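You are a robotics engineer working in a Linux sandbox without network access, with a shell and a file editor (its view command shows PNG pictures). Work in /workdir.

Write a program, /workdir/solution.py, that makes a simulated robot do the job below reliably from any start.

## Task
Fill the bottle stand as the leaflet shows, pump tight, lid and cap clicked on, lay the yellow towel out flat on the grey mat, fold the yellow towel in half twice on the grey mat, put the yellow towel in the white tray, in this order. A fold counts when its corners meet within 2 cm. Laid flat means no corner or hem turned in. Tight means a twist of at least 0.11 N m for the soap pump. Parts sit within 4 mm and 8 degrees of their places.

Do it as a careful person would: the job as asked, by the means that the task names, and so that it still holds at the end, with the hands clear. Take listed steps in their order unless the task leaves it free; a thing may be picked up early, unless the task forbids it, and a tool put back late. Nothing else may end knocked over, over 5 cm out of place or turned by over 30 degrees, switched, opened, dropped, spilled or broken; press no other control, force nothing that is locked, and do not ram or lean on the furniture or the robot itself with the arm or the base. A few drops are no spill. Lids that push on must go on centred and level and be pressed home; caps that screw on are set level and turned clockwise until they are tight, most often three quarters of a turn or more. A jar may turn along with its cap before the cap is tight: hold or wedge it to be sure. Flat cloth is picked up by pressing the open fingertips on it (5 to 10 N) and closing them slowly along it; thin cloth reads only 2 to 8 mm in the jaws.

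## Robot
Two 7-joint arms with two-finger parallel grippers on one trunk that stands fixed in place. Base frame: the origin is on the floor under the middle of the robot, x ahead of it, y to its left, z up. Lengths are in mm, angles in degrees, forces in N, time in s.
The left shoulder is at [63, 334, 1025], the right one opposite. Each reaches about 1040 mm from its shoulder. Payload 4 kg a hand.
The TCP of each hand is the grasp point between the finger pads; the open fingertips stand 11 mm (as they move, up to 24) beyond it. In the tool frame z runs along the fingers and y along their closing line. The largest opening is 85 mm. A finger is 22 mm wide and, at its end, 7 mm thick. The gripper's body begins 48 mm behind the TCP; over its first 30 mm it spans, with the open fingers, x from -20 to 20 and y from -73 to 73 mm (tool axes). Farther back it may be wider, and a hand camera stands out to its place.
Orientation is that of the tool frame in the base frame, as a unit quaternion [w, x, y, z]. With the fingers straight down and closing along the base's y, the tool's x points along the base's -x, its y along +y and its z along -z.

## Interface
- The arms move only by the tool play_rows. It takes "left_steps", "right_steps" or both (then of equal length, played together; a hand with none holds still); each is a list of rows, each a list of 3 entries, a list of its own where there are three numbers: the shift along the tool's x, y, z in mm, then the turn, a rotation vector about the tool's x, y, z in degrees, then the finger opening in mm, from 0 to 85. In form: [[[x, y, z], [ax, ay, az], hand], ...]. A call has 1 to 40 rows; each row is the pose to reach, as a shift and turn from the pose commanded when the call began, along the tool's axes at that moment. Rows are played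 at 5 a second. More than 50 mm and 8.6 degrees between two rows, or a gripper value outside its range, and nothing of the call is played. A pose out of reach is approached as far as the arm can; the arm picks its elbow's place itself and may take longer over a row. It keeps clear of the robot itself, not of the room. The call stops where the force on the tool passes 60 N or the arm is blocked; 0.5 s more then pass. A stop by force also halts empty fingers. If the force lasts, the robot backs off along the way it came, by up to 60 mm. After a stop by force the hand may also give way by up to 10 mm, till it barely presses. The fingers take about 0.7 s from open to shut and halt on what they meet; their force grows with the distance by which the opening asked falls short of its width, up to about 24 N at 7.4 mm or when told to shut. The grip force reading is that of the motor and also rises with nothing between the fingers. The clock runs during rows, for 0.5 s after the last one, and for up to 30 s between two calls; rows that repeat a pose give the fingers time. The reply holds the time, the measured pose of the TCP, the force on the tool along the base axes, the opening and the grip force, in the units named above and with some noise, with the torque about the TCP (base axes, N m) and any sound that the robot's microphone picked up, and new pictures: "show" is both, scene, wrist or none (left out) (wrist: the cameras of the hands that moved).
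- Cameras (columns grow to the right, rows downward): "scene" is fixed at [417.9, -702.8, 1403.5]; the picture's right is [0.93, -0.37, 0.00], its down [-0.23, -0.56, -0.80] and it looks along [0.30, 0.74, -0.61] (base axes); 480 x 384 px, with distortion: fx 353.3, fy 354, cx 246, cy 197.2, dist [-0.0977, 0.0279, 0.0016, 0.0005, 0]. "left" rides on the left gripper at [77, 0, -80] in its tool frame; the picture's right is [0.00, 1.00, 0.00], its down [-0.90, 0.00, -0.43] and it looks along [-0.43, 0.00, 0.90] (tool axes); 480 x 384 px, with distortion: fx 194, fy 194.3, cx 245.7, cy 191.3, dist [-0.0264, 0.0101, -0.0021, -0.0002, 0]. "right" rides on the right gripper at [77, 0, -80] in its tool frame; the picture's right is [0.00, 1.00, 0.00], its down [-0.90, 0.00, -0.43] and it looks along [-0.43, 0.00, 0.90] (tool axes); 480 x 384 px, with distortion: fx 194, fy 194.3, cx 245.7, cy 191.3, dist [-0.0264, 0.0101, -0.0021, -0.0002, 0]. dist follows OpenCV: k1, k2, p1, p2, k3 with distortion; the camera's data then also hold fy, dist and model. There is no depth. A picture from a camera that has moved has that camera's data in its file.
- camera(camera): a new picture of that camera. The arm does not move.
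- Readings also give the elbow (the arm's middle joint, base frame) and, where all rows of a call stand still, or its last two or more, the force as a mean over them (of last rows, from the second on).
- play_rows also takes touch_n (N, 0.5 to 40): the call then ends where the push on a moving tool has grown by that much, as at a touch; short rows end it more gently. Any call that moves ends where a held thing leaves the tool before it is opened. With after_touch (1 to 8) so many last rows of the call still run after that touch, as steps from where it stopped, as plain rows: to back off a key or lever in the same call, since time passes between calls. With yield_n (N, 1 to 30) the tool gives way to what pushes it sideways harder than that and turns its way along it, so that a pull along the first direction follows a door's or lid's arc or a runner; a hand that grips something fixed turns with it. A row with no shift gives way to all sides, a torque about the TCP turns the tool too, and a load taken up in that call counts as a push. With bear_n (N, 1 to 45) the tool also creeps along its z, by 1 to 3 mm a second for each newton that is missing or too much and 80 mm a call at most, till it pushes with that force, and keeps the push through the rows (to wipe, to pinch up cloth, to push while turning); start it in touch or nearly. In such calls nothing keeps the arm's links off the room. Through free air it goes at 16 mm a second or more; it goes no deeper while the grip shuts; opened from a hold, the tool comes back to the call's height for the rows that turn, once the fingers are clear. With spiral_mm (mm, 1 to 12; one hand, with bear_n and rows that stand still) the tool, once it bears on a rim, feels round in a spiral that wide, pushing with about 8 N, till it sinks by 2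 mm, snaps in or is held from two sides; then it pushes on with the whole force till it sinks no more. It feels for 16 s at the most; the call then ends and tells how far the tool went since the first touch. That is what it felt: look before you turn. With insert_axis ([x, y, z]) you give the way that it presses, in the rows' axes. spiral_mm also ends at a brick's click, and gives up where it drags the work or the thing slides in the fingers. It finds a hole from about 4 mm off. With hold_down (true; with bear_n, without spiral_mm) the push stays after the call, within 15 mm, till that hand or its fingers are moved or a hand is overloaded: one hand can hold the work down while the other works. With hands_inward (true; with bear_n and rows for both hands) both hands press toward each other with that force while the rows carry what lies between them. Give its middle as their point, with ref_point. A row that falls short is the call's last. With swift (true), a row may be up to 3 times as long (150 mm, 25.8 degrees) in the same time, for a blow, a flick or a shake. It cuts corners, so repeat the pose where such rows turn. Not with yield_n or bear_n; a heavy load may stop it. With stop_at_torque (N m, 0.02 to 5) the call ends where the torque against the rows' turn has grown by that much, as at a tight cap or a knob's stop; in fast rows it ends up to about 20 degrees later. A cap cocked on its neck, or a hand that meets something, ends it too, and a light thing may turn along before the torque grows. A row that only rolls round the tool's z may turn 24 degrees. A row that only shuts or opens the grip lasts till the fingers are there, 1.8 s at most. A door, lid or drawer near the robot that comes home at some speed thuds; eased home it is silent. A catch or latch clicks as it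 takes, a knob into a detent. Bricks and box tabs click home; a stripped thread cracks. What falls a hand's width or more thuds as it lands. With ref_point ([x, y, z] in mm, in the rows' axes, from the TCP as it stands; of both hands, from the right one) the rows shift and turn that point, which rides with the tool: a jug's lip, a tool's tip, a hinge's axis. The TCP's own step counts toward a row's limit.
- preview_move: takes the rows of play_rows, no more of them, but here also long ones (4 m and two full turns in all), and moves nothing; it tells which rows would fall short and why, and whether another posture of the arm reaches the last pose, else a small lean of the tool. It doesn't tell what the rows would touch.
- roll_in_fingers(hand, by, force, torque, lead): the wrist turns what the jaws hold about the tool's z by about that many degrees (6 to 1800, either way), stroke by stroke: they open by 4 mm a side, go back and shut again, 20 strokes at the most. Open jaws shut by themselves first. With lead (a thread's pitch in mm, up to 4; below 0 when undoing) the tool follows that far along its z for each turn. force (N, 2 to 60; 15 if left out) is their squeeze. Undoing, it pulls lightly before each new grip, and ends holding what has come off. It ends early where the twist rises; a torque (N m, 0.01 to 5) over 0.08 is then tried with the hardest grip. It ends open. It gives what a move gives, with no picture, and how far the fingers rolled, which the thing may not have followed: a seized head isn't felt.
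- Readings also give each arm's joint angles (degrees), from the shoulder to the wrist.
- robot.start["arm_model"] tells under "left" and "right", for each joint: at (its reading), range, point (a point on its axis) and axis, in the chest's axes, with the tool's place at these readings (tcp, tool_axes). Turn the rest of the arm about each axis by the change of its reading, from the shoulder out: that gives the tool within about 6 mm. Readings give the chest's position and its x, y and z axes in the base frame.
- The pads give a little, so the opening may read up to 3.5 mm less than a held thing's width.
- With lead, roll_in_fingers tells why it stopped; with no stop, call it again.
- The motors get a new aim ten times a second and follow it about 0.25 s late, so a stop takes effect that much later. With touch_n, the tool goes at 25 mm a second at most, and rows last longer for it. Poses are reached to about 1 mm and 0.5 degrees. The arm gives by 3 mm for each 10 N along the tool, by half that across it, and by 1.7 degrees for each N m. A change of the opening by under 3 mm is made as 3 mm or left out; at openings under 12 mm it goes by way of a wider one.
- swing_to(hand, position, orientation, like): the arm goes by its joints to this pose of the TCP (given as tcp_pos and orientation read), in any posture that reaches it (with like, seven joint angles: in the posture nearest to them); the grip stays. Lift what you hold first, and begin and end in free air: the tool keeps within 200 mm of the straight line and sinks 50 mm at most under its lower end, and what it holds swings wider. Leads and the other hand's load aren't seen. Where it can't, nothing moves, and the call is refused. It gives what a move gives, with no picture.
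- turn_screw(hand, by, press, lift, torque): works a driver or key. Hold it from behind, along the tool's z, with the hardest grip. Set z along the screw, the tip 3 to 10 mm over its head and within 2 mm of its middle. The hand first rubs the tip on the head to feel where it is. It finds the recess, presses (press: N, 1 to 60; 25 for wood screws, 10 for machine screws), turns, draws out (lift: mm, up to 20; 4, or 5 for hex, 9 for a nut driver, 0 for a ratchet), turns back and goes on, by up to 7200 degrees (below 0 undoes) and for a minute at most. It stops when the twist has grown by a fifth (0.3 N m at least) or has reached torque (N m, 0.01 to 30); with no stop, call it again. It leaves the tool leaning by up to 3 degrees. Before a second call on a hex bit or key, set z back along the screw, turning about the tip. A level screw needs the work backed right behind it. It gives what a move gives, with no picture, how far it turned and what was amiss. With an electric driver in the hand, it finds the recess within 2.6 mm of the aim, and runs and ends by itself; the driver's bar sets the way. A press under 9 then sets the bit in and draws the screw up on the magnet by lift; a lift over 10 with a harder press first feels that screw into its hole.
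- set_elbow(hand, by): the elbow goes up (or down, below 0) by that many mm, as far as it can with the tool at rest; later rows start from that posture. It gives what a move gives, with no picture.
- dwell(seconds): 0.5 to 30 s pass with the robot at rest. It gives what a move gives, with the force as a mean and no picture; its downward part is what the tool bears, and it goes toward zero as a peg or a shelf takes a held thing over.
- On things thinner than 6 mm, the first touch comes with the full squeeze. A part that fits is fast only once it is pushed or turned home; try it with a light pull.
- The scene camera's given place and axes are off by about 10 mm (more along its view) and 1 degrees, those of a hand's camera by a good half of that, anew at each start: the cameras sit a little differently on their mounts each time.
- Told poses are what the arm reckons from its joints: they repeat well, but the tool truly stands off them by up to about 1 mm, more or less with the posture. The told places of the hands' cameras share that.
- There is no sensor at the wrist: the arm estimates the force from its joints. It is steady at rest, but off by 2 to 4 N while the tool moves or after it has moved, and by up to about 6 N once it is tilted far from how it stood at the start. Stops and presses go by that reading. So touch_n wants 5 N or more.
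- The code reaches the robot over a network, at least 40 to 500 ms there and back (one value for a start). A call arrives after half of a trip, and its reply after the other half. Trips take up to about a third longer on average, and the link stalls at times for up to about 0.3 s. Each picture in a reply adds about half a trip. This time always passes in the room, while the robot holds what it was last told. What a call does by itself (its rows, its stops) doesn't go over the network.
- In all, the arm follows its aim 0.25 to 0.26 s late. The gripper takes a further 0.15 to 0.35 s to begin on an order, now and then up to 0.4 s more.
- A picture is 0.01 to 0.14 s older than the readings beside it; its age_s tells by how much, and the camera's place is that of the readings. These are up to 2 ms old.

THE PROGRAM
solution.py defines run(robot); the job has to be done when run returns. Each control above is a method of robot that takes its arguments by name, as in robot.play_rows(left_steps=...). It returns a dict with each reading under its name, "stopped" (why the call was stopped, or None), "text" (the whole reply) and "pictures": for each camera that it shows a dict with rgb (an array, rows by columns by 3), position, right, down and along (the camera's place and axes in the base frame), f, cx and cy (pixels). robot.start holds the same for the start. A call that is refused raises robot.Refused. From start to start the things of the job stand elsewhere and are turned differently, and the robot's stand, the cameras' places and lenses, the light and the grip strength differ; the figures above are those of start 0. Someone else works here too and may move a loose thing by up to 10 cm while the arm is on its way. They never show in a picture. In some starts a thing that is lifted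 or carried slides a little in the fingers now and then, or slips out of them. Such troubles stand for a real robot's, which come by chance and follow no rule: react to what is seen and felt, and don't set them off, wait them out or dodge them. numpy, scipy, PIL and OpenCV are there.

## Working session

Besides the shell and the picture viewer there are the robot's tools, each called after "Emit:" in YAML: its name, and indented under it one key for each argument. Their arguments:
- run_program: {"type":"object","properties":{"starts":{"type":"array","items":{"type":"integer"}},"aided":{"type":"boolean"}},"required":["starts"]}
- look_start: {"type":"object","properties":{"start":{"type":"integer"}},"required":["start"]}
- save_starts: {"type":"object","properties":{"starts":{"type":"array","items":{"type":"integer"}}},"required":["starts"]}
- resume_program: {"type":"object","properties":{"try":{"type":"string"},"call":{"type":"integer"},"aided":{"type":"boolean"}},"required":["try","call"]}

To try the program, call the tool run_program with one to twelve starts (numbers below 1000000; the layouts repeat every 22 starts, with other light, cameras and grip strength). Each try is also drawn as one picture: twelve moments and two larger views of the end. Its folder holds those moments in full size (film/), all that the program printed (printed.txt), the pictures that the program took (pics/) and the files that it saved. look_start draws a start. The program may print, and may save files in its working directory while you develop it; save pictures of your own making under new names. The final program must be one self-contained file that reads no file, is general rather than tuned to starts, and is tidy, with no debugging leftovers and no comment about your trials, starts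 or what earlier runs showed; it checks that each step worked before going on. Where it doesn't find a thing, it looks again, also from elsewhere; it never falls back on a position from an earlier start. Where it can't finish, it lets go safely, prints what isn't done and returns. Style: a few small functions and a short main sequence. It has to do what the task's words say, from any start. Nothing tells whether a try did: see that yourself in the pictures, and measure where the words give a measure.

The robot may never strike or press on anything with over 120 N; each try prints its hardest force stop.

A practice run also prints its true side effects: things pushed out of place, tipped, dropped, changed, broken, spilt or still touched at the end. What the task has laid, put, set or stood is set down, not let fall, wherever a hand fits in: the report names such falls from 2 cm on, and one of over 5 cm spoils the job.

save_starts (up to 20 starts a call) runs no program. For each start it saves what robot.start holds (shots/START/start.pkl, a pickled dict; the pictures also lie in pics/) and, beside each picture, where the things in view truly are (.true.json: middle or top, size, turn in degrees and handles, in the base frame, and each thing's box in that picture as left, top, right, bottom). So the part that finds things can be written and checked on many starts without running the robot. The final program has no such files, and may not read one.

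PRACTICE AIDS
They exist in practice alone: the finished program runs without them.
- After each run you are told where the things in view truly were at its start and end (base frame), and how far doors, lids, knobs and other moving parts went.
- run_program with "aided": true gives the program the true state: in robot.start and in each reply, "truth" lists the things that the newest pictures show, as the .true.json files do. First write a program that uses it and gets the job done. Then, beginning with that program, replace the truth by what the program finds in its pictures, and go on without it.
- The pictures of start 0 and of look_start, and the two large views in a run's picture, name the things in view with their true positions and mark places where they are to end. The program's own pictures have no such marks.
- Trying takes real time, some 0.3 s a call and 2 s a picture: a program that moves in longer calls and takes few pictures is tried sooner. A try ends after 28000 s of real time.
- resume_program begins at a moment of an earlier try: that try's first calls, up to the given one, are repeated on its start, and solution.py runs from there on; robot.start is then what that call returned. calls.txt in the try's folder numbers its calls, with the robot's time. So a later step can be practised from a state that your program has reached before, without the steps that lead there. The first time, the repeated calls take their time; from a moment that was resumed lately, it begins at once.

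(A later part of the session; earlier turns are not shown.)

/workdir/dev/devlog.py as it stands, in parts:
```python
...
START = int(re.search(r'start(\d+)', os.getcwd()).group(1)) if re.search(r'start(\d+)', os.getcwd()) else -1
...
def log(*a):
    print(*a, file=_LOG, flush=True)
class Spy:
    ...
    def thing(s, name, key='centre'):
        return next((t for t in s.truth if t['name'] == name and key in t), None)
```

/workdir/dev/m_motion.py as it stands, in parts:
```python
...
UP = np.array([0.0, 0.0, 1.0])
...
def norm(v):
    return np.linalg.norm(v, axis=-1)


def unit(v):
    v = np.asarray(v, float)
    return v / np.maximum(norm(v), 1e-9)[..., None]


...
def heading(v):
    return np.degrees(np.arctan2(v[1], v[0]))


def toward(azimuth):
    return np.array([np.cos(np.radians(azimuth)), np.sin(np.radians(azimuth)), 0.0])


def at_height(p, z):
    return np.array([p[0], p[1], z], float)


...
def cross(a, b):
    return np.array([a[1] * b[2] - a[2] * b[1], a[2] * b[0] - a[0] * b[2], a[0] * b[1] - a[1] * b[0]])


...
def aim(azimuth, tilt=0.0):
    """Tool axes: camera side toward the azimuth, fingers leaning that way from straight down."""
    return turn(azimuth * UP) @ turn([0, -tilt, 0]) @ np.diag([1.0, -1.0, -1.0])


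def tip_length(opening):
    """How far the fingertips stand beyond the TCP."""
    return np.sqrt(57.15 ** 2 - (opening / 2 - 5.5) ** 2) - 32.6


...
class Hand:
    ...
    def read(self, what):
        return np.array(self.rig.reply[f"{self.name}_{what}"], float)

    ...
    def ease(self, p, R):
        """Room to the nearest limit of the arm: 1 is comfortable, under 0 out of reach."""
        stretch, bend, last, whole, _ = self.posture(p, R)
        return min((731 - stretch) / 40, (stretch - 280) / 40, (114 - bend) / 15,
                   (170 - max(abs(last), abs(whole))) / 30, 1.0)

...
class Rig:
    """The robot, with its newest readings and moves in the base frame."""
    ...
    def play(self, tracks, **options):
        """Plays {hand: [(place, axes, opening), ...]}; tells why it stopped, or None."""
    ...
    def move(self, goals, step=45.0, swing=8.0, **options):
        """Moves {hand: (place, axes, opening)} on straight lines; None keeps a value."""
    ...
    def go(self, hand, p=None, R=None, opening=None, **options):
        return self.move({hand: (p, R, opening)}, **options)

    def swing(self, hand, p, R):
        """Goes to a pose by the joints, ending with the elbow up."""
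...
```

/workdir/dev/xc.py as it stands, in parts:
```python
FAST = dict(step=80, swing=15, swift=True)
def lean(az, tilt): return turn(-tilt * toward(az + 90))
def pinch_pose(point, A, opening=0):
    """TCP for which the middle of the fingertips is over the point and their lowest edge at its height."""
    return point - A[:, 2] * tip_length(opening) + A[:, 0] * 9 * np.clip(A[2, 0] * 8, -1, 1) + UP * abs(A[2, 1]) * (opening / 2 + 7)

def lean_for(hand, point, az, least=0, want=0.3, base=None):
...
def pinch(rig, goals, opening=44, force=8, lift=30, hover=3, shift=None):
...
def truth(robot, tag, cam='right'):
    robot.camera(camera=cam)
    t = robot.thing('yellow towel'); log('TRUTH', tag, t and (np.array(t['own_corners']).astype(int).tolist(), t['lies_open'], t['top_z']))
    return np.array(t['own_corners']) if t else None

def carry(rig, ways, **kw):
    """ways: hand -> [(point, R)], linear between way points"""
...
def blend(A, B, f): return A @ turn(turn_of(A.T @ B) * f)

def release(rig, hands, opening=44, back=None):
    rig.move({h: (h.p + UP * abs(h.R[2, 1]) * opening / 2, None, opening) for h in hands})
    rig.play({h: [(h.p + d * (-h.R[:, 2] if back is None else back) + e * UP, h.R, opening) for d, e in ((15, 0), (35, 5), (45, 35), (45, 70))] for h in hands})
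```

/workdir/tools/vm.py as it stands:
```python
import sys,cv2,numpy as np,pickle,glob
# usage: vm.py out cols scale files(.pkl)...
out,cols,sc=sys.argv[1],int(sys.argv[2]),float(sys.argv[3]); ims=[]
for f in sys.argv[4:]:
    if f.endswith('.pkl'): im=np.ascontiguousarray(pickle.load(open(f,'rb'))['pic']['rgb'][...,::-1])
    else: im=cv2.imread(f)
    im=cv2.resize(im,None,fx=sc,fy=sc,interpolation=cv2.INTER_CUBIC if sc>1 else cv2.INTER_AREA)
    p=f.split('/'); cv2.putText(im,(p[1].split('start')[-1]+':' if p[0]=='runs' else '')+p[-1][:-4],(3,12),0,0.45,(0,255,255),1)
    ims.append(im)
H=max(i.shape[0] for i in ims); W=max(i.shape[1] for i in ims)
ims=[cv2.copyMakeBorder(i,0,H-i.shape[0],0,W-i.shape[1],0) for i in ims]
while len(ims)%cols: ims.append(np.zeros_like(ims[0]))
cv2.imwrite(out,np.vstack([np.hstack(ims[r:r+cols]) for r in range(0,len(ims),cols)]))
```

View /workdir/viz/a.png

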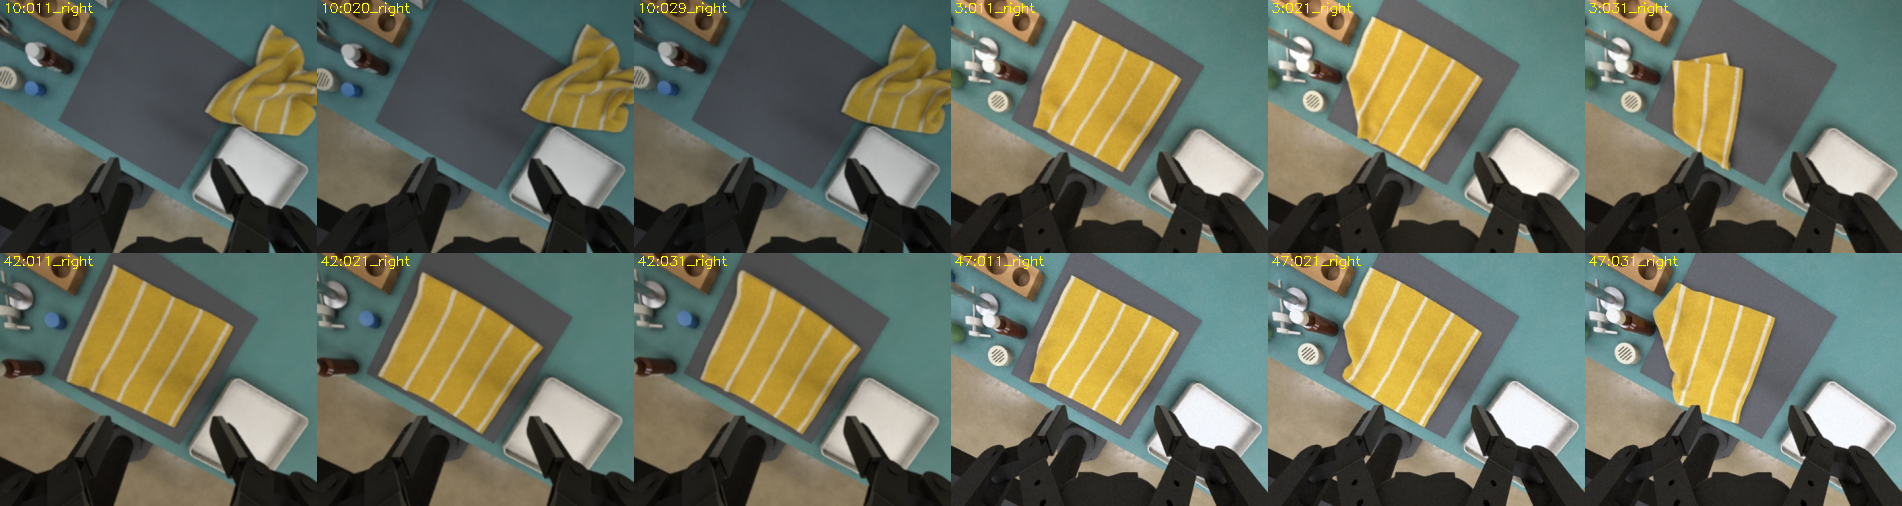

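```bash
cd /workdir; cat >> dev/xc.py <<'E'

def across(hand, point, inward, side=0, want=0.15, sides=(1, -1)):
    """closing along `inward`, fingers pointing inward by `side`, leaning along the edge as little as reach allows"""
    best = None
    for tilt in sorted(range(-56, 57, 2), key=abs):
        for s in sides:
            az = heading(inward) + 90 * s
            A = lean(heading(inward), side) @ aim(az, tilt)
            e = min(hand.ease(pinch_pose(point + h * UP, A, 30), A) for h in (0, 30))
            if best is None or e > best[0]: best = e, A
        if best[0] >= want: return best[1]
    log('no ease', hand.name, point, best[0])
    return best[1]

def pinch2(rig, goals, opening=44, force=8, lift=15, hover=3):
    """goals: hand -> (point under the inner fingertip's pad edge, inward, R)"""
    def pose(p, inward, A, up):
        y = A[:, 1] * np.sign(A[:, 1] @ inward)
        return p + up * UP - y * opening / 2 - A[:, 2] * tip_length(opening) + A[:, 0] * 9 * np.clip(A[2, 0] * 8, -1, 1), y
    rig.move({h: (pose(p, t, A, 45)[0], A, opening) for h, (p, t, A) in goals.items()}, **FAST)
    rig.move({h: (pose(p, t, A, hover)[0], A, opening) for h, (p, t, A) in goals.items()}, step=15)
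    for h, (p, t, A) in goals.items():
        rows = [(h.p + t * f * opening / 2, h.R, opening * (1 - f)) for f in (0, 0, 0, .2, .4, .6, .8, 1, 1, 1)]
        rig.play({h: rows}, bear_n=force, insert_axis=(-UP @ h.R).tolist())
    rig.move({h: (h.p + lift * UP, None, None) for h in goals}, step=15)
    log('PINCH', {h.name: float(h.read('width')) for h in goals})
    return min(h.read('width') for h in goals)
E
cat > dev/x6.py <<'E'

STARTS = [13, 20, 10, 3, 0, 9, 15, 19, 7, 8, 14, 17]
def run(robot):
    robot = Spy(robot); rig = Rig(robot); L, R = rig.hands
    V = STARTS.index(START)
    park = {L: (np.array([480., 430, 1000]), aim(0, 10)), R: (np.array([480., -330, 1000]), aim(0, 10))}
    for h in (L, R): rig.swing(h, *park[h])
    def look(tag):
        rig.move({R: ([640, 20, 980], aim(30, 20), 85), L: (*park[L], 85)}, **FAST)
        c = truth(robot, tag); return c, np.array(robot.thing('yellow towel')['centre'])
    def flat(v): return unit(at_height(v, 0))
    def name(c):
        far = sorted(np.argsort(c[:, 0])[2:], key=lambda k: -c[k][1]); near = sorted(np.argsort(c[:, 0])[:2], key=lambda k: -c[k][1])
        return far, near
    tw = robot.thing('yellow towel'); c = np.array(tw['own_corners']); cen = np.array(tw['centre'])
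    t = flat(cen - c[3])
    for d in (52, 62, 75):
        P = at_height(c[3] + t * d, 747)
        if pinch2(rig, {R: (P, t, across(R, P, t))}, lift=40) > 2.6: break
        release(rig, [R])
    Q = np.array([572., 208, 755]); B = across(R, Q, toward(-45))
    carry(rig, {R: [([700, 20, 850], blend(R.R, B, .5)), ([585, 185, 790], B), (Q, B)]})
    release(rig, [R], opening=30, back=toward(135) * .6)
    for attempt in range(3):
        c, cen = look('dragged')
        if attempt and robot.thing('yellow towel')['lies_open'] > 0.95: break
        i, j = name(c)[1]; w = flat(c[j] - c[i]); t = cross(UP, w); W = min(norm(c[i] - c[j]), 312) - 34
        if pinch2(rig, {h: (at_height(c[k], 747) + 32 * t + 16 * s * w, t, aim(heading(t) - s * 90)) for h, k, s in ((L, i, 1), (R, j, -1))}) < 2.5:
            release(rig, [L, R]); continue
        way = [(740, 960, 10), (880, 1050, 38), (895, 1025, 40), (860, 1000, 36), (760, 945, 24), (640, 830, 15), (560, 762, 15), (556, 754, 15)]
        if V % 2: way = [(680, 900, 10), (800, 1040, 30), (880, 1045, 38), (885, 1005, 38), (800, 975, 30), (700, 900, 20), (600, 790, 15), (556, 754, 15)]
        carry(rig, {h: [([x, 90 + s * W / 2, z], lean(0, t) @ aim(-s * 90)) for x, z, t in way] for h, s in ((L, 1), (R, -1))})
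        release(rig, [L, R], opening=24, back=toward(180) * .6)
    far, near = name(c)
    d_in, side, end = [28, 36][V % 2], [0, 6][V // 2 % 2], [10, 16, 22][V // 4]
    log('MODE', d_in, side, end)
    arc = lambda apex, end: ((0.1, 0.5 * apex), (0.35, apex), (0.6, apex), (0.88, 0.55 * apex), (1, end))
    goals, ways = {}, {}
    for n, (h, s) in enumerate(((L, 1), (R, -1))):
        a, b = at_height(c[near[n]], 747), at_height(c[far[n]], 747); t = flat(b - a); w = flat(c[near[1 - n]] - a)
        P, Q = a + d_in * t + 16 * w, b - (d_in - 9) * t + 16 * w; A = aim(-s * 90); B = lean_for(h, Q + 12 * UP, 0, 0, 0.12, A)
        goals[h] = (P, t, lean(0, side) @ A); ways[h] = [(P + (Q - P) * f + z * UP, blend(A, B, f)) for f, z in arc(90, end)]
    pinch2(rig, goals)
    carry(rig, ways, step=25); truth(robot, 'f1 held', 'left')
    release(rig, [L, R], opening=24, back=t)
    pairs = list(zip(near, far)); c0 = c
    c, cen = look('fold1'); log('F1', [np.round(c[a] - c[b]).tolist() for a, b in pairs], 'moved', [np.round(c[b] - c0[b])[:2].tolist() for a, b in pairs])
    # fold 2
    lft, rgt = [at_height((c[a] + c[b]) / 2, 753) for a, b in pairs]
    t = flat(rgt - lft); u = cross(UP, t); u = u * np.sign(u @ (cen - lft))
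    along, d_in, side = [70, 55][V // 6], [28, 36, 44][V % 3], [14, 7][V // 3 % 2]
    log('F2MODE', along, d_in, side)
    P, Q = lft + along * u + d_in * t, rgt + along * u - (d_in - 12) * t
    rig.go(R, *park[R], **FAST)
    A = across(L, P, t, side); B = across(L, Q + 25 * UP, t, -8)
    if pinch2(rig, {L: (P, t, A)}, hover=5) < 6:
        rig.go(L, L.p - 13 * UP); release(rig, [L]); pinch2(rig, {L: (P, t, A)}, hover=5, force=14)
    carry(rig, {L: [(P + (Q - P) * f + z * UP, blend(A, B, f)) for f, z in arc(100, 16)]}, step=25)
    truth(robot, 'f2 held', 'left')
    release(rig, [L], opening=28, back=t)
    c0 = c; c, cen = look('fold2'); log('F2', [np.round(c[a] - c[b]).tolist() for a, b in zip(*pairs)], 'all', np.round(c - c.mean(0))[:, :2].tolist())
    rig.go(R, at_height(cen, 880) - 70 * toward(20), aim(20, 25), **FAST); robot.camera(camera='right')
    # carry
    tray = at_height(robot.start['truth'][[k['name'] for k in robot.start['truth']].index('white tray')]['top'], 744) if 'top' in robot.start['truth'][[k['name'] for k in robot.start['truth']].index('white tray')] else at_height(robot.thing('white tray')['centre'], 744)
    q = c.mean(0); style = V % 4; log('CMODE', style)
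    if style < 3:
        h = R; along, d_in, side, op = [(70, 40, 18, 60), (40, 34, 20, 50), (70, 50, 12, 70)][style]
        P = at_height(q + along * u - d_in * t, 765); A = across(R, P, -t, side)
        pinch2(rig, {R: (P, -t, A)}, opening=op, hover=10, force=10, lift=25)
        Q = tray + (70 - along) * toward(0) + (75 - d_in + 15) * toward(-90); B = across(R, Q, toward(90), 35); out = toward(-90)
    else:
        h = L; rig.go(R, *park[R], **FAST); dg = unit(u - t)
        P = at_height(q + 24 * dg, 746); A = lean_for(L, P, heading(-dg), 0, 0.15)
        pinch(rig, {L: (P, A)}, opening=85, force=6, lift=25)
        out = toward(-45); Q = tray + 80 * out; B = lean_for(L, Q, -45, 0, 0.15)
    carry(rig, {h: [(at_height(P, 850) - 40 * out, A), (at_height(P, 960) - 60 * out, A)]}); truth(robot, 'lifted', 'scene')
    carry(rig, {h: [(Q - 150 * out + 200 * UP, blend(A, B, .3)), (Q - 130 * out + 135 * UP, blend(A, B, .3)), (Q - 50 * out + 75 * UP, B), (Q + 18 * UP, B)]}, step=25)
    release(rig, [h], opening=44, back=out * .3)
    rig.move({R: (tray + 150 * UP - 70 * toward(20), aim(20, 25), 85), L: (*park[L], 85)}, **FAST)
    c = truth(robot, 'tray'); log('F3', np.round(c - c.mean(0))[:, :2].tolist(), np.round(robot.thing('yellow towel')['centre'] - tray))
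E
cat dev/m_motion.py dev/devlog.py dev/xc.py dev/x6.py > solution.py; python3 -c "import ast;ast.parse(open('solution.py').read())"; grep -A12 'white tray' shots/13/pics/000_scene.true.json | tr -d ' \n' | cut -c1-400
```

```text
{"time_s":0.0,"things":[{"name":"soapbottle","centre":[733.0,566.0,791.0],"size":[52.0,52.0,103.0],"yaw":163.0,"tilt":0,"foot_top_z":[740.0,843.0],"box":[146,284,180,330]},{"name":"freshenerjar","centre":[637.0,527.0,767.0],"size":[53.0,53.0,54.0],"yaw":-73.0,"tilt":0,"foot_top_z":[740.0,794.0],"box":[195,301,219,330]},{"name":"garglebottle","centre":[529.0,321.0,784.0],"size":[41.0,41.0,88.0],"ya
```

Emit:
run_program:
  starts: [13,20,10,3,0,9,15,19,7,8,14,17]
  aided: true

```text
start 13: the program ran to its end; ended at 179 s after 79 calls; force stops 0; side effects: none; picture: runs/012_start13/film.png
truly, at the start (base frame, mm): soap bottle middle [733.0, 566.0, 791.0], turned 163.0 degrees; freshener jar middle [637.0, 527.0, 767.0], turned -73.0 degrees; gargle bottle middle [529.0, 321.0, 784.0], turned -83.0 degrees; soap pump middle [633.0, 380.0, 752.0], turned 160.0 degrees; vented lid middle [535.0, 403.0, 749.0], turned -63.0 degrees; dosing cap middle [544.0, 491.0, 752.0], turned -68.0 degrees; yellow towel middle [917.0, -174.0, 758.0], its own corners [[895.0, -190.0, 743.0], [928.0, -275.0, 745.0], [980.0, -52.0, 745.0], [783.0, -84.0, 747.0]], 37% lying open; grey mat top [715.0, 90.0, 744.0], turned -90.0 degrees; white tray top [634.0, -249.0, 744.0], turned -87.0 degrees; white tray middle [634.0, -249.0, 752.0], turned -87.0 degrees; pump holder middle [672.0, 355.0, 791.0], turned -96.0 degrees
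truly, at the end (base frame, mm): soap bottle middle [733.0, 566.0, 791.0], turned 163.0 degrees; freshener jar middle [637.0, 527.0, 767.0], turned -73.0 degrees; gargle bottle middle [529.0, 321.0, 784.0], turned -83.0 degrees; soap pump middle [633.0, 380.0, 752.0], turned 160.0 degrees; vented lid middle [535.0, 403.0, 749.0], turned -63.0 degrees; dosing cap middle [544.0, 491.0, 752.0], turned -68.0 degrees; yellow towel middle [682.0, -261.0, 773.0], its own corners [[731.0, -283.0, 747.0], [615.0, -211.0, 752.0], [615.0, -234.0, 750.0], [610.0, -238.0, 748.0]], 22% lying open; grey mat top [715.0, 90.0, 744.0], turned -90.0 degrees; white tray top [634.0, -249.0, 744.0], turned -87.0 degrees; white tray middle [634.0, -249.0, 752.0], turned -87.0 degrees; pump holder middle [672.0, 355.0, 791.0], turned -96.0 degrees; bottle stand middle [760.0, 413.0, 753.0], turned -90.0 degrees

start 20: the program ran to its end; ended at 187 s after 79 calls; force stops 0; side effects: none; picture: runs/012_start20/film.png
truly, at the start (base frame, mm): soap bottle middle [664.0, 638.0, 791.0], turned -83.0 degrees; freshener jar middle [527.0, 492.0, 767.0], turned -163.0 degrees; gargle bottle middle [520.0, 322.0, 784.0], turned -77.0 degrees; soap pump middle [642.0, 421.0, 752.0], turned -58.0 degrees; vented lid middle [621.0, 497.0, 749.0], turned -159.0 degrees; dosing cap middle [651.0, 317.0, 752.0], turned 21.0 degrees; yellow towel middle [914.0, -174.0, 758.0], its own corners [[890.0, -198.0, 743.0], [932.0, -279.0, 744.0], [967.0, -53.0, 743.0], [771.0, -90.0, 749.0]], 37% lying open; grey mat top [715.0, 90.0, 744.0], turned -90.0 degrees; white tray top [640.0, -234.0, 744.0], turned -89.0 degrees; pump holder middle [659.0, 419.0, 791.0], turned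 -90.0 degrees; white tray middle [640.0, -234.0, 752.0], turned -89.0 degrees; bottle stand middle [760.0, 413.0, 753.0], turned -90.0 degrees
truly, at the end (base frame, mm): soap bottle middle [664.0, 638.0, 791.0], turned -83.0 degrees; freshener jar middle [527.0, 492.0, 767.0], turned -163.0 degrees; gargle bottle middle [520.0, 322.0, 784.0], turned -77.0 degrees; soap pump middle [642.0, 421.0, 752.0], turned -58.0 degrees; vented lid middle [621.0, 497.0, 749.0], turned -159.0 degrees; dosing cap middle [651.0, 317.0, 752.0], turned 21.0 degrees; yellow towel middle [680.0, -243.0, 763.0], its own corners [[618.0, -231.0, 747.0], [745.0, -185.0, 758.0], [744.0, -241.0, 751.0], [732.0, -206.0, 747.0]], 26% lying open; grey mat top [715.0, 90.0, 744.0], turned -90.0 degrees; white tray top [640.0, -234.0, 744.0], turned -89.0 degrees; white tray middle [640.0, -234.0, 752.0], turned -89.0 degrees; pump holder middle [659.0, 419.0, 791.0], turned -90.0 degrees; bottle stand middle [760.0, 413.0, 753.0], turned -90.0 degrees

start 10: the program ran to its end; ended at 146 s after 71 calls; force stops 0; side effects: none; picture: runs/012_start10/film.png
truly, at the start (base frame, mm): soap bottle middle [694.0, 632.0, 791.0], turned -168.0 degrees; freshener jar middle [594.0, 623.0, 767.0], turned -23.0 degrees; gargle bottle middle [660.0, 328.0, 784.0], turned -90.0 degrees; soap pump middle [653.0, 480.0, 752.0], turned 164.0 degrees; vented lid middle [560.0, 431.0, 749.0], turned -89.0 degrees; dosing cap middle [572.0, 360.0, 752.0], turned 174.0 degrees; yellow towel middle [917.0, -198.0, 759.0], its own corners [[884.0, -223.0, 743.0], [926.0, -299.0, 743.0], [996.0, -85.0, 745.0], [785.0, -95.0, 749.0]], 37% lying open; grey mat top [715.0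, 90.0, 744.0], turned -90.0 degrees; white tray top [645.0, -245.0, 744.0], turned -90.0 degrees; white tray middle [645.0, -245.0, 752.0], turned -90.0 degrees; pump holder middle [652.0, 395.0, 791.0], turned -86.0 degrees
truly, at the end (base frame, mm): soap bottle middle [694.0, 632.0, 791.0], turned -168.0 degrees; freshener jar middle [594.0, 623.0, 767.0], turned -23.0 degrees; gargle bottle middle [660.0, 328.0, 784.0], turned -90.0 degrees; soap pump middle [653.0, 480.0, 752.0], turned 164.0 degrees; vented lid middle [560.0, 431.0, 749.0], turned -89.0 degrees; dosing cap middle [572.0, 360.0, 752.0], turned 174.0 degrees; yellow towel middle [687.0, -268.0, 768.0], its own corners [[687.0, -297.0, 747.0], [656.0, -213.0, 749.0], [643.0, -185.0, 747.0], [640.0, -324.0, 794.0]], 22% lying open; grey mat top [715.0, 90.0, 744.0], turned -90.0 degrees; white tray top [645.0, -245.0, 744.0], turned -90.0 degrees; white tray middle [645.0, -245.0, 752.0], turned -90.0 degrees; pump holder middle [652.0, 395.0, 791.0], turned -86.0 degrees; bottle stand middle [760.0, 413.0, 753.0], turned -90.0 degrees

start 3: the program ran to its end; ended at 177 s after 80 calls; force stops 0; side effects: none; picture: runs/012_start3/film.png
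truly, at the start (base frame, mm): soap bottle middle [681.0, 643.0, 791.0], turned 97.0 degrees; freshener jar middle [547.0, 464.0, 767.0], turned 97.0 degrees; gargle bottle middle [639.0, 309.0, 784.0], turned -121.0 degrees; soap pump middle [632.0, 415.0, 752.0], turned -64.0 degrees; vented lid middle [557.0, 321.0, 749.0], turned -113.0 degrees; dosing cap middle [671.0, 530.0, 752.0], turned 136.0 degrees; yellow towel middle [937.0, -196.0, 757.0], its own corners [[906.0, -217.0, 743.0], [943.0, -298.0, 744.0], [1008.0, -88.0, 743.0], [791.0, -118.0, 744.0]], 40% lying open; grey mat top [715.0, 90.0, 744.0], turned -90.0 degrees; white tray top [637.0, -268.0, 744.0], turned -94.0 degrees; pump holder middle [658.0, 411.0, 791.0], turned -93.0 degrees; white tray middle [637.0, -268.0, 752.0], turned -94.0 degrees; bottle stand middle [760.0, 413.0, 753.0], turned -90.0 degrees
truly, at the end (base frame, mm): soap bottle middle [681.0, 643.0, 791.0], turned 97.0 degrees; freshener jar middle [547.0, 464.0, 767.0], turned 97.0 degrees; gargle bottle middle [639.0, 309.0, 784.0], turned -121.0 degrees; soap pump middle [632.0, 415.0, 752.0], turned -64.0 degrees; vented lid middle [557.0, 321.0, 749.0], turned -113.0 degrees; dosing cap middle [671.0, 530.0, 752.0], turned 136.0 degrees; yellow towel middle [971.0, -3.0, 758.0], its own corners [[830.0, -8.0, 752.0], [921.0, 4.0, 743.0], [1117.0, -41.0, 743.0], [954.0, -48.0, 749.0]], 31% lying open; grey mat top [715.0, 90.0, 744.0], turned -90.0 degrees; white tray top [637.0, -268.0, 744.0], turned -94.0 degrees; white tray middle [637.0, -268.0, 752.0], turned -94.0 degrees; pump holder middle [658.0, 411.0, 791.0], turned -93.0 degrees; bottle stand middle [760.0, 413.0, 753.0], turned -90.0 degrees

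start 0: the program ran to its end; ended at 149 s after 72 calls; force stops 0; side effects: none; picture: runs/012_start0/film.png
truly, at the start (base frame, mm): soap bottle middle [667.0, 529.0, 791.0], turned -99.0 degrees; freshener jar middle [548.0, 472.0, 767.0], turned 105.0 degrees; gargle bottle middle [617.0, 323.0, 784.0], turned 79.0 degrees; soap pump middle [675.0, 447.0, 763.0], turned -154.0 degrees; vented lid middle [633.0, 634.0, 749.0], turned 169.0 degrees; dosing cap middle [539.0, 321.0, 752.0], turned -68.0 degrees; yellow towel middle [925.0, -164.0, 758.0], its own corners [[898.0, -189.0, 743.0], [948.0, -261.0, 743.0], [961.0, -50.0, 743.0], [773.0, -96.0, 748.0]], 39% lying open; grey mat top [715.0, 90.0, 744.0], turned -90.0 degrees; white tray top [632.0, -280.0, 744.0], turned -87.0 degrees; pump holder middle [655.0, 410.0, 791.0], turned -90.0 degrees; white tray middle [632.0, -280.0, 752.0], turned -87.0 degrees; bottle stand middle [760.0, 413.0, 753.0], turned -90.0 degrees
truly, at the end (base frame, mm): soap bottle middle [667.0, 529.0, 791.0], turned -99.0 degrees; freshener jar middle [548.0, 472.0, 767.0], turned 105.0 degrees; gargle bottle middle [617.0, 323.0, 784.0], turned 79.0 degrees; soap pump middle [675.0, 447.0, 763.0], turned -154.0 degrees; vented lid middle [633.0, 634.0, 749.0], turned 169.0 degrees; yellow towel middle [640.0, -252.0, 768.0], its own corners [[675.0, -220.0, 747.0], [697.0, -122.0, 744.0], [708.0, -200.0, 772.0], [670.0, -311.0, 758.0]], 26% lying open; grey mat top [715.0, 90.0, 744.0], turned -90.0 degrees; white tray top [632.0, -280.0, 744.0], turned -87.0 degrees; white tray middle [632.0, -280.0, 752.0], turned -87.0 degrees; pump holder middle [655.0, 410.0, 791.0], turned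 -90.0 degrees; bottle stand middle [760.0, 413.0, 753.0], turned -90.0 degrees

start 9: the program ran to its end; ended at 173 s after 79 calls; force stops 0; side effects: none; picture: runs/012_start9/film.png
truly, at the start (base frame, mm): soap bottle middle [655.0, 498.0, 791.0], turned -90.0 degrees; freshener jar middle [554.0, 430.0, 767.0], turned -86.0 degrees; gargle bottle middle [674.0, 326.0, 784.0], turned -90.0 degrees; soap pump middle [702.0, 574.0, 752.0], turned 179.0 degrees; vented lid middle [553.0, 353.0, 749.0], turned 106.0 degrees; dosing cap middle [592.0, 547.0, 752.0], turned -88.0 degrees; yellow towel middle [931.0, -183.0, 759.0], its own corners [[890.0, -199.0, 743.0], [958.0, -278.0, 743.0], [970.0, -43.0, 744.0], [800.0, -101.0, 747.0]], 37% lying open; grey mat top [715.0, 90.0, 744.0], turned -90.0 degrees; white tray top [641.0, -293.0, 744.0], turned -92.0 degrees; pump holder middle [655.0, 410.0, 791.0], turned -90.0 degrees; white tray middle [641.0, -293.0, 752.0], turned -92.0 degrees; bottle stand middle [760.0, 413.0, 753.0], turned -90.0 degrees
truly, at the end (base frame, mm): soap bottle middle [655.0, 498.0, 791.0], turned -90.0 degrees; freshener jar middle [554.0, 430.0, 767.0], turned -86.0 degrees; soap pump middle [702.0, 574.0, 752.0], turned 179.0 degrees; dosing cap middle [592.0, 547.0, 752.0], turned -88.0 degrees; yellow towel middle [679.0, -286.0, 764.0], its own corners [[621.0, -304.0, 750.0], [672.0, -166.0, 777.0], [614.0, -182.0, 769.0], [599.0, -380.0, 747.0]], 31% lying open; white tray top [641.0, -293.0, 744.0], turned -92.0 degrees; white tray middle [641.0, -293.0, 752.0], turned -92.0 degrees; pump holder middle [655.0, 410.0, 791.0], turned -90.0 degrees; bottle stand middle [760.0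, 413.0, 753.0], turned -90.0 degrees

start 15: the program ran to its end; ended at 171 s after 81 calls; force stops 0; side effects: none; picture: runs/012_start15/film.png
truly, at the start (base frame, mm): soap bottle middle [648.0, 523.0, 791.0], turned 113.0 degrees; freshener jar middle [566.0, 438.0, 767.0], turned -88.0 degrees; gargle bottle middle [678.0, 332.0, 784.0], turned -67.0 degrees; soap pump middle [518.0, 513.0, 752.0], turned 130.0 degrees; vented lid middle [493.0, 349.0, 749.0], turned 165.0 degrees; dosing cap middle [568.0, 343.0, 752.0], turned -56.0 degrees; yellow towel middle [923.0, -159.0, 759.0], its own corners [[872.0, -180.0, 743.0], [920.0, -248.0, 743.0], [1024.0, -45.0, 746.0], [814.0, -82.0, 747.0]], 36% lying open; grey mat top [715.0, 90.0, 744.0], turned -90.0 degrees; white tray top [645.0, -245.0, 744.0], turned -90.0 degrees; white tray middle [645.0, -245.0, 752.0], turned -90.0 degrees; pump holder middle [655.0, 410.0, 791.0], turned -90.0 degrees; bottle stand middle [760.0, 413.0, 753.0], turned -90.0 degrees
truly, at the end (base frame, mm): soap bottle middle [648.0, 523.0, 791.0], turned 113.0 degrees; freshener jar middle [566.0, 438.0, 767.0], turned -88.0 degrees; gargle bottle middle [678.0, 332.0, 784.0], turned -67.0 degrees; soap pump middle [518.0, 513.0, 752.0], turned 130.0 degrees; dosing cap middle [568.0, 343.0, 752.0], turned -56.0 degrees; yellow towel middle [793.0, 87.0, 757.0], its own corners [[780.0, -51.0, 761.0], [853.0, 21.0, 747.0], [771.0, 266.0, 748.0], [783.0, 238.0, 764.0]], 35% lying open; grey mat top [715.0, 90.0, 744.0], turned -90.0 degrees; white tray top [645.0, -245.0, 744.0], turned -90.0 degrees; white tray middle [645.0, -245.0, 752.0], turned -90.0 degrees; pump holder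 middle [655.0, 410.0, 791.0], turned -90.0 degrees; bottle stand middle [760.0, 413.0, 753.0], turned -90.0 degrees

start 19: the program ran to its end; ended at 181 s after 80 calls; force stops 0; side effects: none; picture: runs/012_start19/film.png
truly, at the start (base frame, mm): soap bottle middle [667.0, 559.0, 791.0], turned -116.0 degrees; freshener jar middle [540.0, 500.0, 767.0], turned -96.0 degrees; gargle bottle middle [671.0, 331.0, 784.0], turned -96.0 degrees; soap pump middle [605.0, 427.0, 752.0], turned -4.0 degrees; vented lid middle [525.0, 411.0, 749.0], turned 173.0 degrees; dosing cap middle [553.0, 327.0, 752.0], turned -105.0 degrees; yellow towel middle [943.0, -173.0, 757.0], its own corners [[919.0, -194.0, 743.0], [947.0, -278.0, 744.0], [1008.0, -65.0, 743.0], [793.0, -105.0, 745.0]], 40% lying open; grey mat top [715.0, 90.0, 744.0], turned -90.0 degrees; white tray top [626.0, -238.0, 744.0], turned -87.0 degrees; white tray middle [626.0, -238.0, 752.0], turned -87.0 degrees; pump holder middle [655.0, 410.0, 791.0], turned -90.0 degrees
truly, at the end (base frame, mm): soap bottle middle [667.0, 559.0, 791.0], turned -116.0 degrees; freshener jar middle [540.0, 500.0, 767.0], turned -96.0 degrees; gargle bottle middle [671.0, 331.0, 784.0], turned -96.0 degrees; soap pump middle [605.0, 427.0, 752.0], turned -4.0 degrees; yellow towel middle [914.0, 51.0, 756.0], its own corners [[937.0, -90.0, 748.0], [870.0, -49.0, 747.0], [918.0, 196.0, 759.0], [955.0, -67.0, 756.0]], 38% lying open; grey mat top [715.0, 90.0, 744.0], turned -90.0 degrees; white tray top [626.0, -238.0, 744.0], turned -87.0 degrees; white tray middle [626.0, -238.0, 752.0], turned -87.0 degrees; pump holder middle [655.0, 410.0, 791.0], turned -90.0 degrees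; bottle stand middle [760.0, 413.0, 753.0], turned -90.0 degrees

start 7: the program ran to its end; ended at 169 s after 72 calls; force stops 0; side effects: none; picture: runs/012_start7/film.png
truly, at the start (base frame, mm): soap bottle middle [535.0, 387.0, 791.0], turned -85.0 degrees; freshener jar middle [692.0, 607.0, 767.0], turned -52.0 degrees; gargle bottle middle [667.0, 321.0, 784.0], turned -94.0 degrees; soap pump middle [665.0, 468.0, 752.0], turned 41.0 degrees; vented lid middle [586.0, 583.0, 749.0], turned 122.0 degrees; dosing cap middle [549.0, 454.0, 752.0], turned 0.0 degrees; yellow towel middle [940.0, -180.0, 759.0], its own corners [[910.0, -195.0, 743.0], [945.0, -278.0, 743.0], [1005.0, -63.0, 744.0], [793.0, -103.0, 746.0]], 36% lying open; grey mat top [715.0, 90.0, 744.0], turned -90.0 degrees; white tray top [640.0, -284.0, 744.0], turned -88.0 degrees; white tray middle [640.0, -284.0, 752.0], turned -88.0 degrees
truly, at the end (base frame, mm): soap bottle middle [535.0, 387.0, 791.0], turned -85.0 degrees; freshener jar middle [692.0, 607.0, 767.0], turned -52.0 degrees; gargle bottle middle [667.0, 321.0, 784.0], turned -94.0 degrees; soap pump middle [665.0, 468.0, 752.0], turned 41.0 degrees; vented lid middle [586.0, 583.0, 749.0], turned 122.0 degrees; dosing cap middle [549.0, 454.0, 752.0], turned 0.0 degrees; yellow towel middle [759.0, 30.0, 771.0], its own corners [[774.0, -59.0, 765.0], [852.0, -44.0, 747.0], [694.0, 55.0, 748.0], [711.0, 71.0, 816.0]], 23% lying open; grey mat top [715.0, 90.0, 744.0], turned -90.0 degrees; white tray top [640.0, -284.0, 744.0], turned -88.0 degrees; white tray middle [640.0, -284.0, 752.0], turned -88.0 degrees; pump holder middle [649.0, 399.0, 791.0], turned -100.0 degrees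; bottle stand middle [760.0, 413.0, 753.0], turned -90.0 degrees

start 8: the program ran to its end; ended at 195 s after 92 calls; force stops 0; side effects: none; picture: runs/012_start8/film.png
truly, at the start (base frame, mm): soap bottle middle [655.0, 498.0, 791.0], turned -90.0 degrees; freshener jar middle [569.0, 585.0, 767.0], turned -96.0 degrees; gargle bottle middle [630.0, 341.0, 784.0], turned -102.0 degrees; soap pump middle [487.0, 556.0, 752.0], turned 155.0 degrees; vented lid middle [567.0, 498.0, 749.0], turned -141.0 degrees; dosing cap middle [536.0, 361.0, 752.0], turned -123.0 degrees; yellow towel middle [943.0, -196.0, 760.0], its own corners [[909.0, -218.0, 743.0], [985.0, -288.0, 743.0], [978.0, -51.0, 744.0], [808.0, -168.0, 743.0]], 35% lying open; grey mat top [715.0, 90.0, 744.0], turned -90.0 degrees; white tray top [637.0, -283.0, 744.0], turned -88.0 degrees; white tray middle [637.0, -283.0, 752.0], turned -88.0 degrees
truly, at the end (base frame, mm): soap bottle middle [655.0, 498.0, 791.0], turned -90.0 degrees; freshener jar middle [569.0, 585.0, 767.0], turned -96.0 degrees; gargle bottle middle [630.0, 341.0, 784.0], turned -102.0 degrees; soap pump middle [487.0, 556.0, 752.0], turned 155.0 degrees; vented lid middle [567.0, 498.0, 749.0], turned -141.0 degrees; dosing cap middle [536.0, 361.0, 752.0], turned -123.0 degrees; yellow towel middle [651.0, -273.0, 763.0], its own corners [[741.0, -279.0, 751.0], [688.0, -153.0, 780.0], [712.0, -268.0, 775.0], [632.0, -207.0, 788.0]], 29% lying open; grey mat top [715.0, 90.0, 744.0], turned -90.0 degrees; white tray top [637.0, -283.0, 744.0], turned -88.0 degrees; white tray middle [637.0, -283.0, 752.0], turned -88.0 degrees; pump holder middle [655.0, 410.0, 791.0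], turned -90.0 degrees; bottle stand middle [760.0, 413.0, 753.0], turned -90.0 degrees

start 14: the program ran to its end; ended at 197 s after 92 calls; force stops 0; side effects: none; picture: runs/012_start14/film.png
truly, at the start (base frame, mm): soap bottle middle [716.0, 581.0, 791.0], turned -30.0 degrees; freshener jar middle [602.0, 572.0, 767.0], turned -112.0 degrees; gargle bottle middle [674.0, 338.0, 784.0], turned -87.0 degrees; soap pump middle [641.0, 454.0, 752.0], turned -179.0 degrees; vented lid middle [544.0, 434.0, 749.0], turned -53.0 degrees; dosing cap middle [580.0, 341.0, 752.0], turned 131.0 degrees; yellow towel middle [934.0, -191.0, 760.0], its own corners [[894.0, -226.0, 743.0], [979.0, -285.0, 743.0], [978.0, -50.0, 745.0], [804.0, -179.0, 743.0]], 34% lying open; grey mat top [715.0, 90.0, 744.0], turned -90.0 degrees; white tray top [636.0, -261.0, 744.0], turned -89.0 degrees; pump holder middle [633.0, 431.0, 791.0], turned -95.0 degrees; bottle stand middle [760.0, 413.0, 753.0], turned -90.0 degrees; white tray middle [636.0, -261.0, 752.0], turned -89.0 degrees
truly, at the end (base frame, mm): soap bottle middle [716.0, 581.0, 791.0], turned -30.0 degrees; freshener jar middle [602.0, 572.0, 767.0], turned -112.0 degrees; gargle bottle middle [674.0, 338.0, 784.0], turned -87.0 degrees; soap pump middle [641.0, 454.0, 752.0], turned -179.0 degrees; vented lid middle [544.0, 434.0, 749.0], turned -53.0 degrees; dosing cap middle [580.0, 341.0, 752.0], turned 131.0 degrees; yellow towel middle [607.0, -244.0, 764.0], its own corners [[732.0, -256.0, 750.0], [545.0, -180.0, 760.0], [606.0, -212.0, 774.0], [565.0, -131.0, 790.0]], 27% lying open; grey mat top [715.0, 90.0, 744.0], turned -90.0 degrees; white tray top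 [636.0, -261.0, 744.0], turned -89.0 degrees; white tray middle [636.0, -261.0, 752.0], turned -89.0 degrees; pump holder middle [633.0, 431.0, 791.0], turned -95.0 degrees; bottle stand middle [760.0, 413.0, 753.0], turned -90.0 degrees

start 17: the program ran to its end; ended at 178 s after 73 calls; force stops 0; side effects: none; picture: runs/012_start17/film.png
truly, at the start (base frame, mm): soap bottle middle [530.0, 563.0, 791.0], turned 77.0 degrees; freshener jar middle [631.0, 609.0, 767.0], turned -130.0 degrees; gargle bottle middle [645.0, 325.0, 784.0], turned -101.0 degrees; soap pump middle [640.0, 455.0, 752.0], turned -109.0 degrees; vented lid middle [565.0, 410.0, 749.0], turned -90.0 degrees; dosing cap middle [580.0, 324.0, 752.0], turned 136.0 degrees; yellow towel middle [919.0, -212.0, 760.0], its own corners [[880.0, -228.0, 743.0], [949.0, -308.0, 743.0], [981.0, -76.0, 745.0], [789.0, -167.0, 743.0]], 35% lying open; grey mat top [715.0, 90.0, 744.0], turned -90.0 degrees; white tray top [636.0, -281.0, 744.0], turned -93.0 degrees; pump holder middle [655.0, 410.0, 791.0], turned -90.0 degrees; bottle stand middle [760.0, 413.0, 753.0], turned -90.0 degrees; white tray middle [636.0, -281.0, 752.0], turned -93.0 degrees
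truly, at the end (base frame, mm): soap bottle middle [530.0, 563.0, 791.0], turned 77.0 degrees; freshener jar middle [631.0, 609.0, 767.0], turned -130.0 degrees; gargle bottle middle [645.0, 325.0, 784.0], turned -101.0 degrees; soap pump middle [640.0, 455.0, 752.0], turned -109.0 degrees; vented lid middle [565.0, 410.0, 749.0], turned -90.0 degrees; dosing cap middle [580.0, 324.0, 752.0], turned 136.0 degrees; yellow towel middle [890.0, -30.0, 772.0], its own corners [[940.0, -95.0, 743.0], [844.0, -88.0, 748.0], [919.0, -12.0, 748.0], [814.0, -89.0, 747.0]], 19% lying open; grey mat top [715.0, 90.0, 744.0], turned -90.0 degrees; white tray top [636.0, -281.0, 744.0], turned -93.0 degrees; white tray middle [636.0, -281.0, 752.0], turned -93.0 degrees; pump holder middle [655.0, 410.0, 791.0], turned -90.0 degrees; bottle stand middle [760.0, 413.0, 753.0], turned -90.0 degrees
```

```bash
cd /workdir; cat > tools/sum.sh <<'E'
r=$1; shift
for s in "$@"; do echo "== $s: $(grep 'TRUTH dragged' runs/${r}_start$s/log.txt | sed 's/.*\]\], //' | tr '\n' ' ')"; grep -v '^#' runs/${r}_start$s/log.txt | sed -n '/^MODE/,$p' | grep -E '^(MODE|PINCH|F1|F2|F3|CMODE|no ease)' | tr '\n' ' ' | sed "s/\.0\b//g;s/'//g;s/left/l/g;s/right/r/g;s/PINCH/P/g;s/, /,/g"; echo; done
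E
bash tools/sum.sh 012 13 20 10 3 0 9 15 19 7 8 14 17
python3 - <<'E'
import glob,subprocess
fs=[]
for s in [13,20,10,3,0,9,15,19,7,8,14,17]:
    v=sorted(glob.glob(f'runs/012_start{s}/v/*.pkl'))
    fs+= v[:2]
subprocess.run(['python3','tools/vm.py','viz/a.png','8','0.5']+fs)
E
```

```text
== 13: 0.79, 779.0) 0.32, 786.0) 0.32, 786.0) 
MODE 28 0 10 P {l: 0,r: 0} F1 [[-14,38,0],[-10,13,18]] moved [[0,0],[0,0]] F2MODE 70 28 14 P {l: 1.6} P {l: 0} F2 [[-14,309,-18],[-11,283,0]] all [[1,-142],[11,-154],[0,128],[-13,168]] CMODE 0 P {r: 15.9} F3 [[88,-42],[-28,30],[-28,8],[-33,4]] [ 48. -12.  29.] 
== 20: 0.88, 775.0) 0.31, 792.0) 0.31, 792.0) 
MODE 36 0 10 no ease r [943.8 162.7 759. ] 0 -1.289983110204878 P {l: 0,r: 0} F1 [[-11,-287,-2],[-115,-240,-15]] moved [[0,0],[0,0]] F2MODE 70 36 14 P {l: 3.7} P {l: 3.3} F2 [[30,86,-26],[-227,22,0]] all [[5,-136],[35,-50],[-133,104],[94,82]] CMODE 1 P {r: 12.6} F3 [[-92,-15],[35,31],[34,-25],[22,10]] [40. -9. 19.] 
== 10: 0.68, 768.0) 0.68, 768.0) 0.68, 768.0) 
MODE 28 6 10 P {l: 3.5,r: 0} F1 [[-196,2,0],[-69,80,14]] moved [[4,-3],[-1,0]] F2MODE 70 44 14 P {l: 7.9} F2 [[-63,-74,8],[-159,197,0]] all [[20,6],[90,-68],[-68,129],[-42,-68]] CMODE 2 P {r: 11.2} F3 [[30,-42],[-0,42],[-14,70],[-16,-69]] [ 42. -23.  24.] 
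== 3: 0.79, 782.0) 0.27, 799.0) 0.27, 799.0) 
MODE 36 6 10 P {l: 0,r: 0} F1 [[-90,-136,1],[-80,-35,4]] moved [[0,0],[0,0]] F2MODE 70 28 7 P {l: 5.9} P {l: 7.3} F2 [[124,-40,-3],[196,-45,0]] all [[-126,15],[-34,27],[162,-18],[-2,-25]] CMODE 3 no ease l [969.8  -4.  746. ] -126.69432379444402 -6.1507873756369005 P {l: 0} F3 [[-126,15],[-34,27],[162,-18],[-2,-25]] [334. 265.  14.] 
== 0: 0.88, 776.0) 0.49, 781.0) 0.49, 781.0) 
MODE 28 0 16 P {l: 0,r: 0} F1 [[-44,289,-19],[-150,194,14]] moved [[0,0],[0,0]] F2MODE 70 36 7 P {l: 7.6} F2 [[62,97,-17],[-54,11,12]] all [[26,-74],[80,-86],[-22,128],[-84,32]] CMODE 0 P {r: 10.4} F3 [[-12,-7],[10,91],[20,13],[-18,-98]] [ 8. 28. 24.] 
== 9: 0.82, 780.0) 0.31, 795.0) 0.31, 795.0) 
MODE 36 0 16 no ease r [949.  162.1 759. ] 0 -1.425030321266803 P {l: 0,r: 0} F1 [[0,-303,-8],[-127,-230,-37]] moved [[0,0],[0,0]] F2MODE 70 44 7 P {l: 4.4} P {l: 0} F2 [[51,32,0],[-51,103,-15]] all [[-58,-149],[-8,-117],[8,185],[58,82]] CMODE 1 P {r: 4.4} F3 [[-6,-46],[46,92],[-12,76],[-28,-122]] [38.  7. 20.] 
== 15: 0.87, 779.0) 0.5, 782.0) 0.49, 788.0) 
MODE 28 6 16 P {l: 0,r: 0} F1 [[-7,-26,15],[-68,-77,14]] moved [[-47,18],[31,86]] F2MODE 55 28 14 P {l: 0} P {l: 0} F2 [[-3,293,4],[-84,243,1]] all [[-12,-172],[56,-96],[-28,148],[-15,120]] CMODE 2 P {r: 0} F3 [[-17,-170],[56,-98],[-26,148],[-14,120]] [148. 332.  13.] 
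== 19: 0.77, 777.0) 0.35, 798.0) 0.35, 798.0) 
MODE 36 6 16 P {l: 0,r: 0} F1 [[-165,48,-27],[-53,42,-20]] moved [[0,0],[0,0]] F2MODE 55 36 14 P {l: 3.1} P {l: 3.5} F2 [[48,245,12],[18,23,8]] all [[17,-88],[-50,-46],[-2,198],[35,-64]] CMODE 3 no ease l [937.1  14.4 746. ] -135.40066325579215 -5.023444251582143 P {l: 0} F3 [[17,-88],[-50,-46],[-2,198],[35,-64]] [288. 289.  12.] 
== 7: 0.81, 781.0) 0.38, 806.0) 0.38, 806.0) 
MODE 28 0 22 P {l: 0,r: 0} F1 [[-7,-29,20],[-86,4,22]] moved [[0,0],[0,0]] F2MODE 55 44 14 P {l: 7.5} F2 [[-63,129,51],[-157,95,1]] all [[16,-64],[94,-48],[-63,46],[-47,66]] CMODE 0 P {r: 0} F3 [[16,-65],[94,-50],[-64,49],[-47,65]] [119. 314.  27.] 
== 8: 0.39, 795.0) 0.39, 795.0) 0.39, 795.0) 
MODE 36 0 22 no ease l [967.4 -72.  759. ] 0 -0.5019491339187538 P {l: 0,r: 0} F1 [[-183,-86,-1],[-76,67,0]] moved [[0,0],[0,0]] F2MODE 55 28 7 no ease l [ 948.8 -100.8  753. ] -2.0524461392239575 no ease l [ 993.8 -220.1  778. ] -5.942624110407709 P {l: 0} P {l: 0} F2 [[-114,84,0],[-7,237,1]] all [[-8,-47],[68,-114],[61,123],[-122,37]] CMODE 1 P {r: 4.1} F3 [[48,-52],[-5,74],[19,-41],[-61,20]] [14. 10. 19.] 
== 14: 0.34, 800.0) 0.34, 800.0) 0.34, 800.0) 
MODE 28 6 22 no ease l [976.9 -68.7 759. ] 0 -0.5413412481999387 P {l: 0,r: 0} F1 [[-174,-129,-2],[-85,59,0]] moved [[0,0],[0,0]] F2MODE 55 36 7 no ease l [ 954.4 -131.9  753. ] -2.2809850929105324 no ease l [ 981.5 -215.8  778. ] -5.240010410907661 P {l: 0} P {l: 0} F2 [[-90,47,0],[-1,235,2]] all [[-20,-41],[65,-100],[64,135],[-110,6]] CMODE 2 P {r: 7.1} F3 [[120,-61],[-67,15],[-6,-17],[-47,64]] [-29.  17.  20.] 
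== 17: 0.72, 782.0) 0.28, 798.0) 0.28, 798.0) 
MODE 36 6 22 P {l: 0,r: 0} F1 [[-22,179,13],[-36,4,2]] moved [[0,0],[0,0]] F2MODE 55 44 7 P {l: 10} F2 [[-126,6,4],[75,76,0]] all [[61,-24],[-35,-17],[40,59],[-65,-18]] CMODE 3 no ease l [895.4 -53.2 746. ] -132.22755184171962 -4.78510147005056 P {l: 0} F3 [[61,-24],[-35,-17],[40,59],[-65,-18]] [254. 251.  28.] 
```

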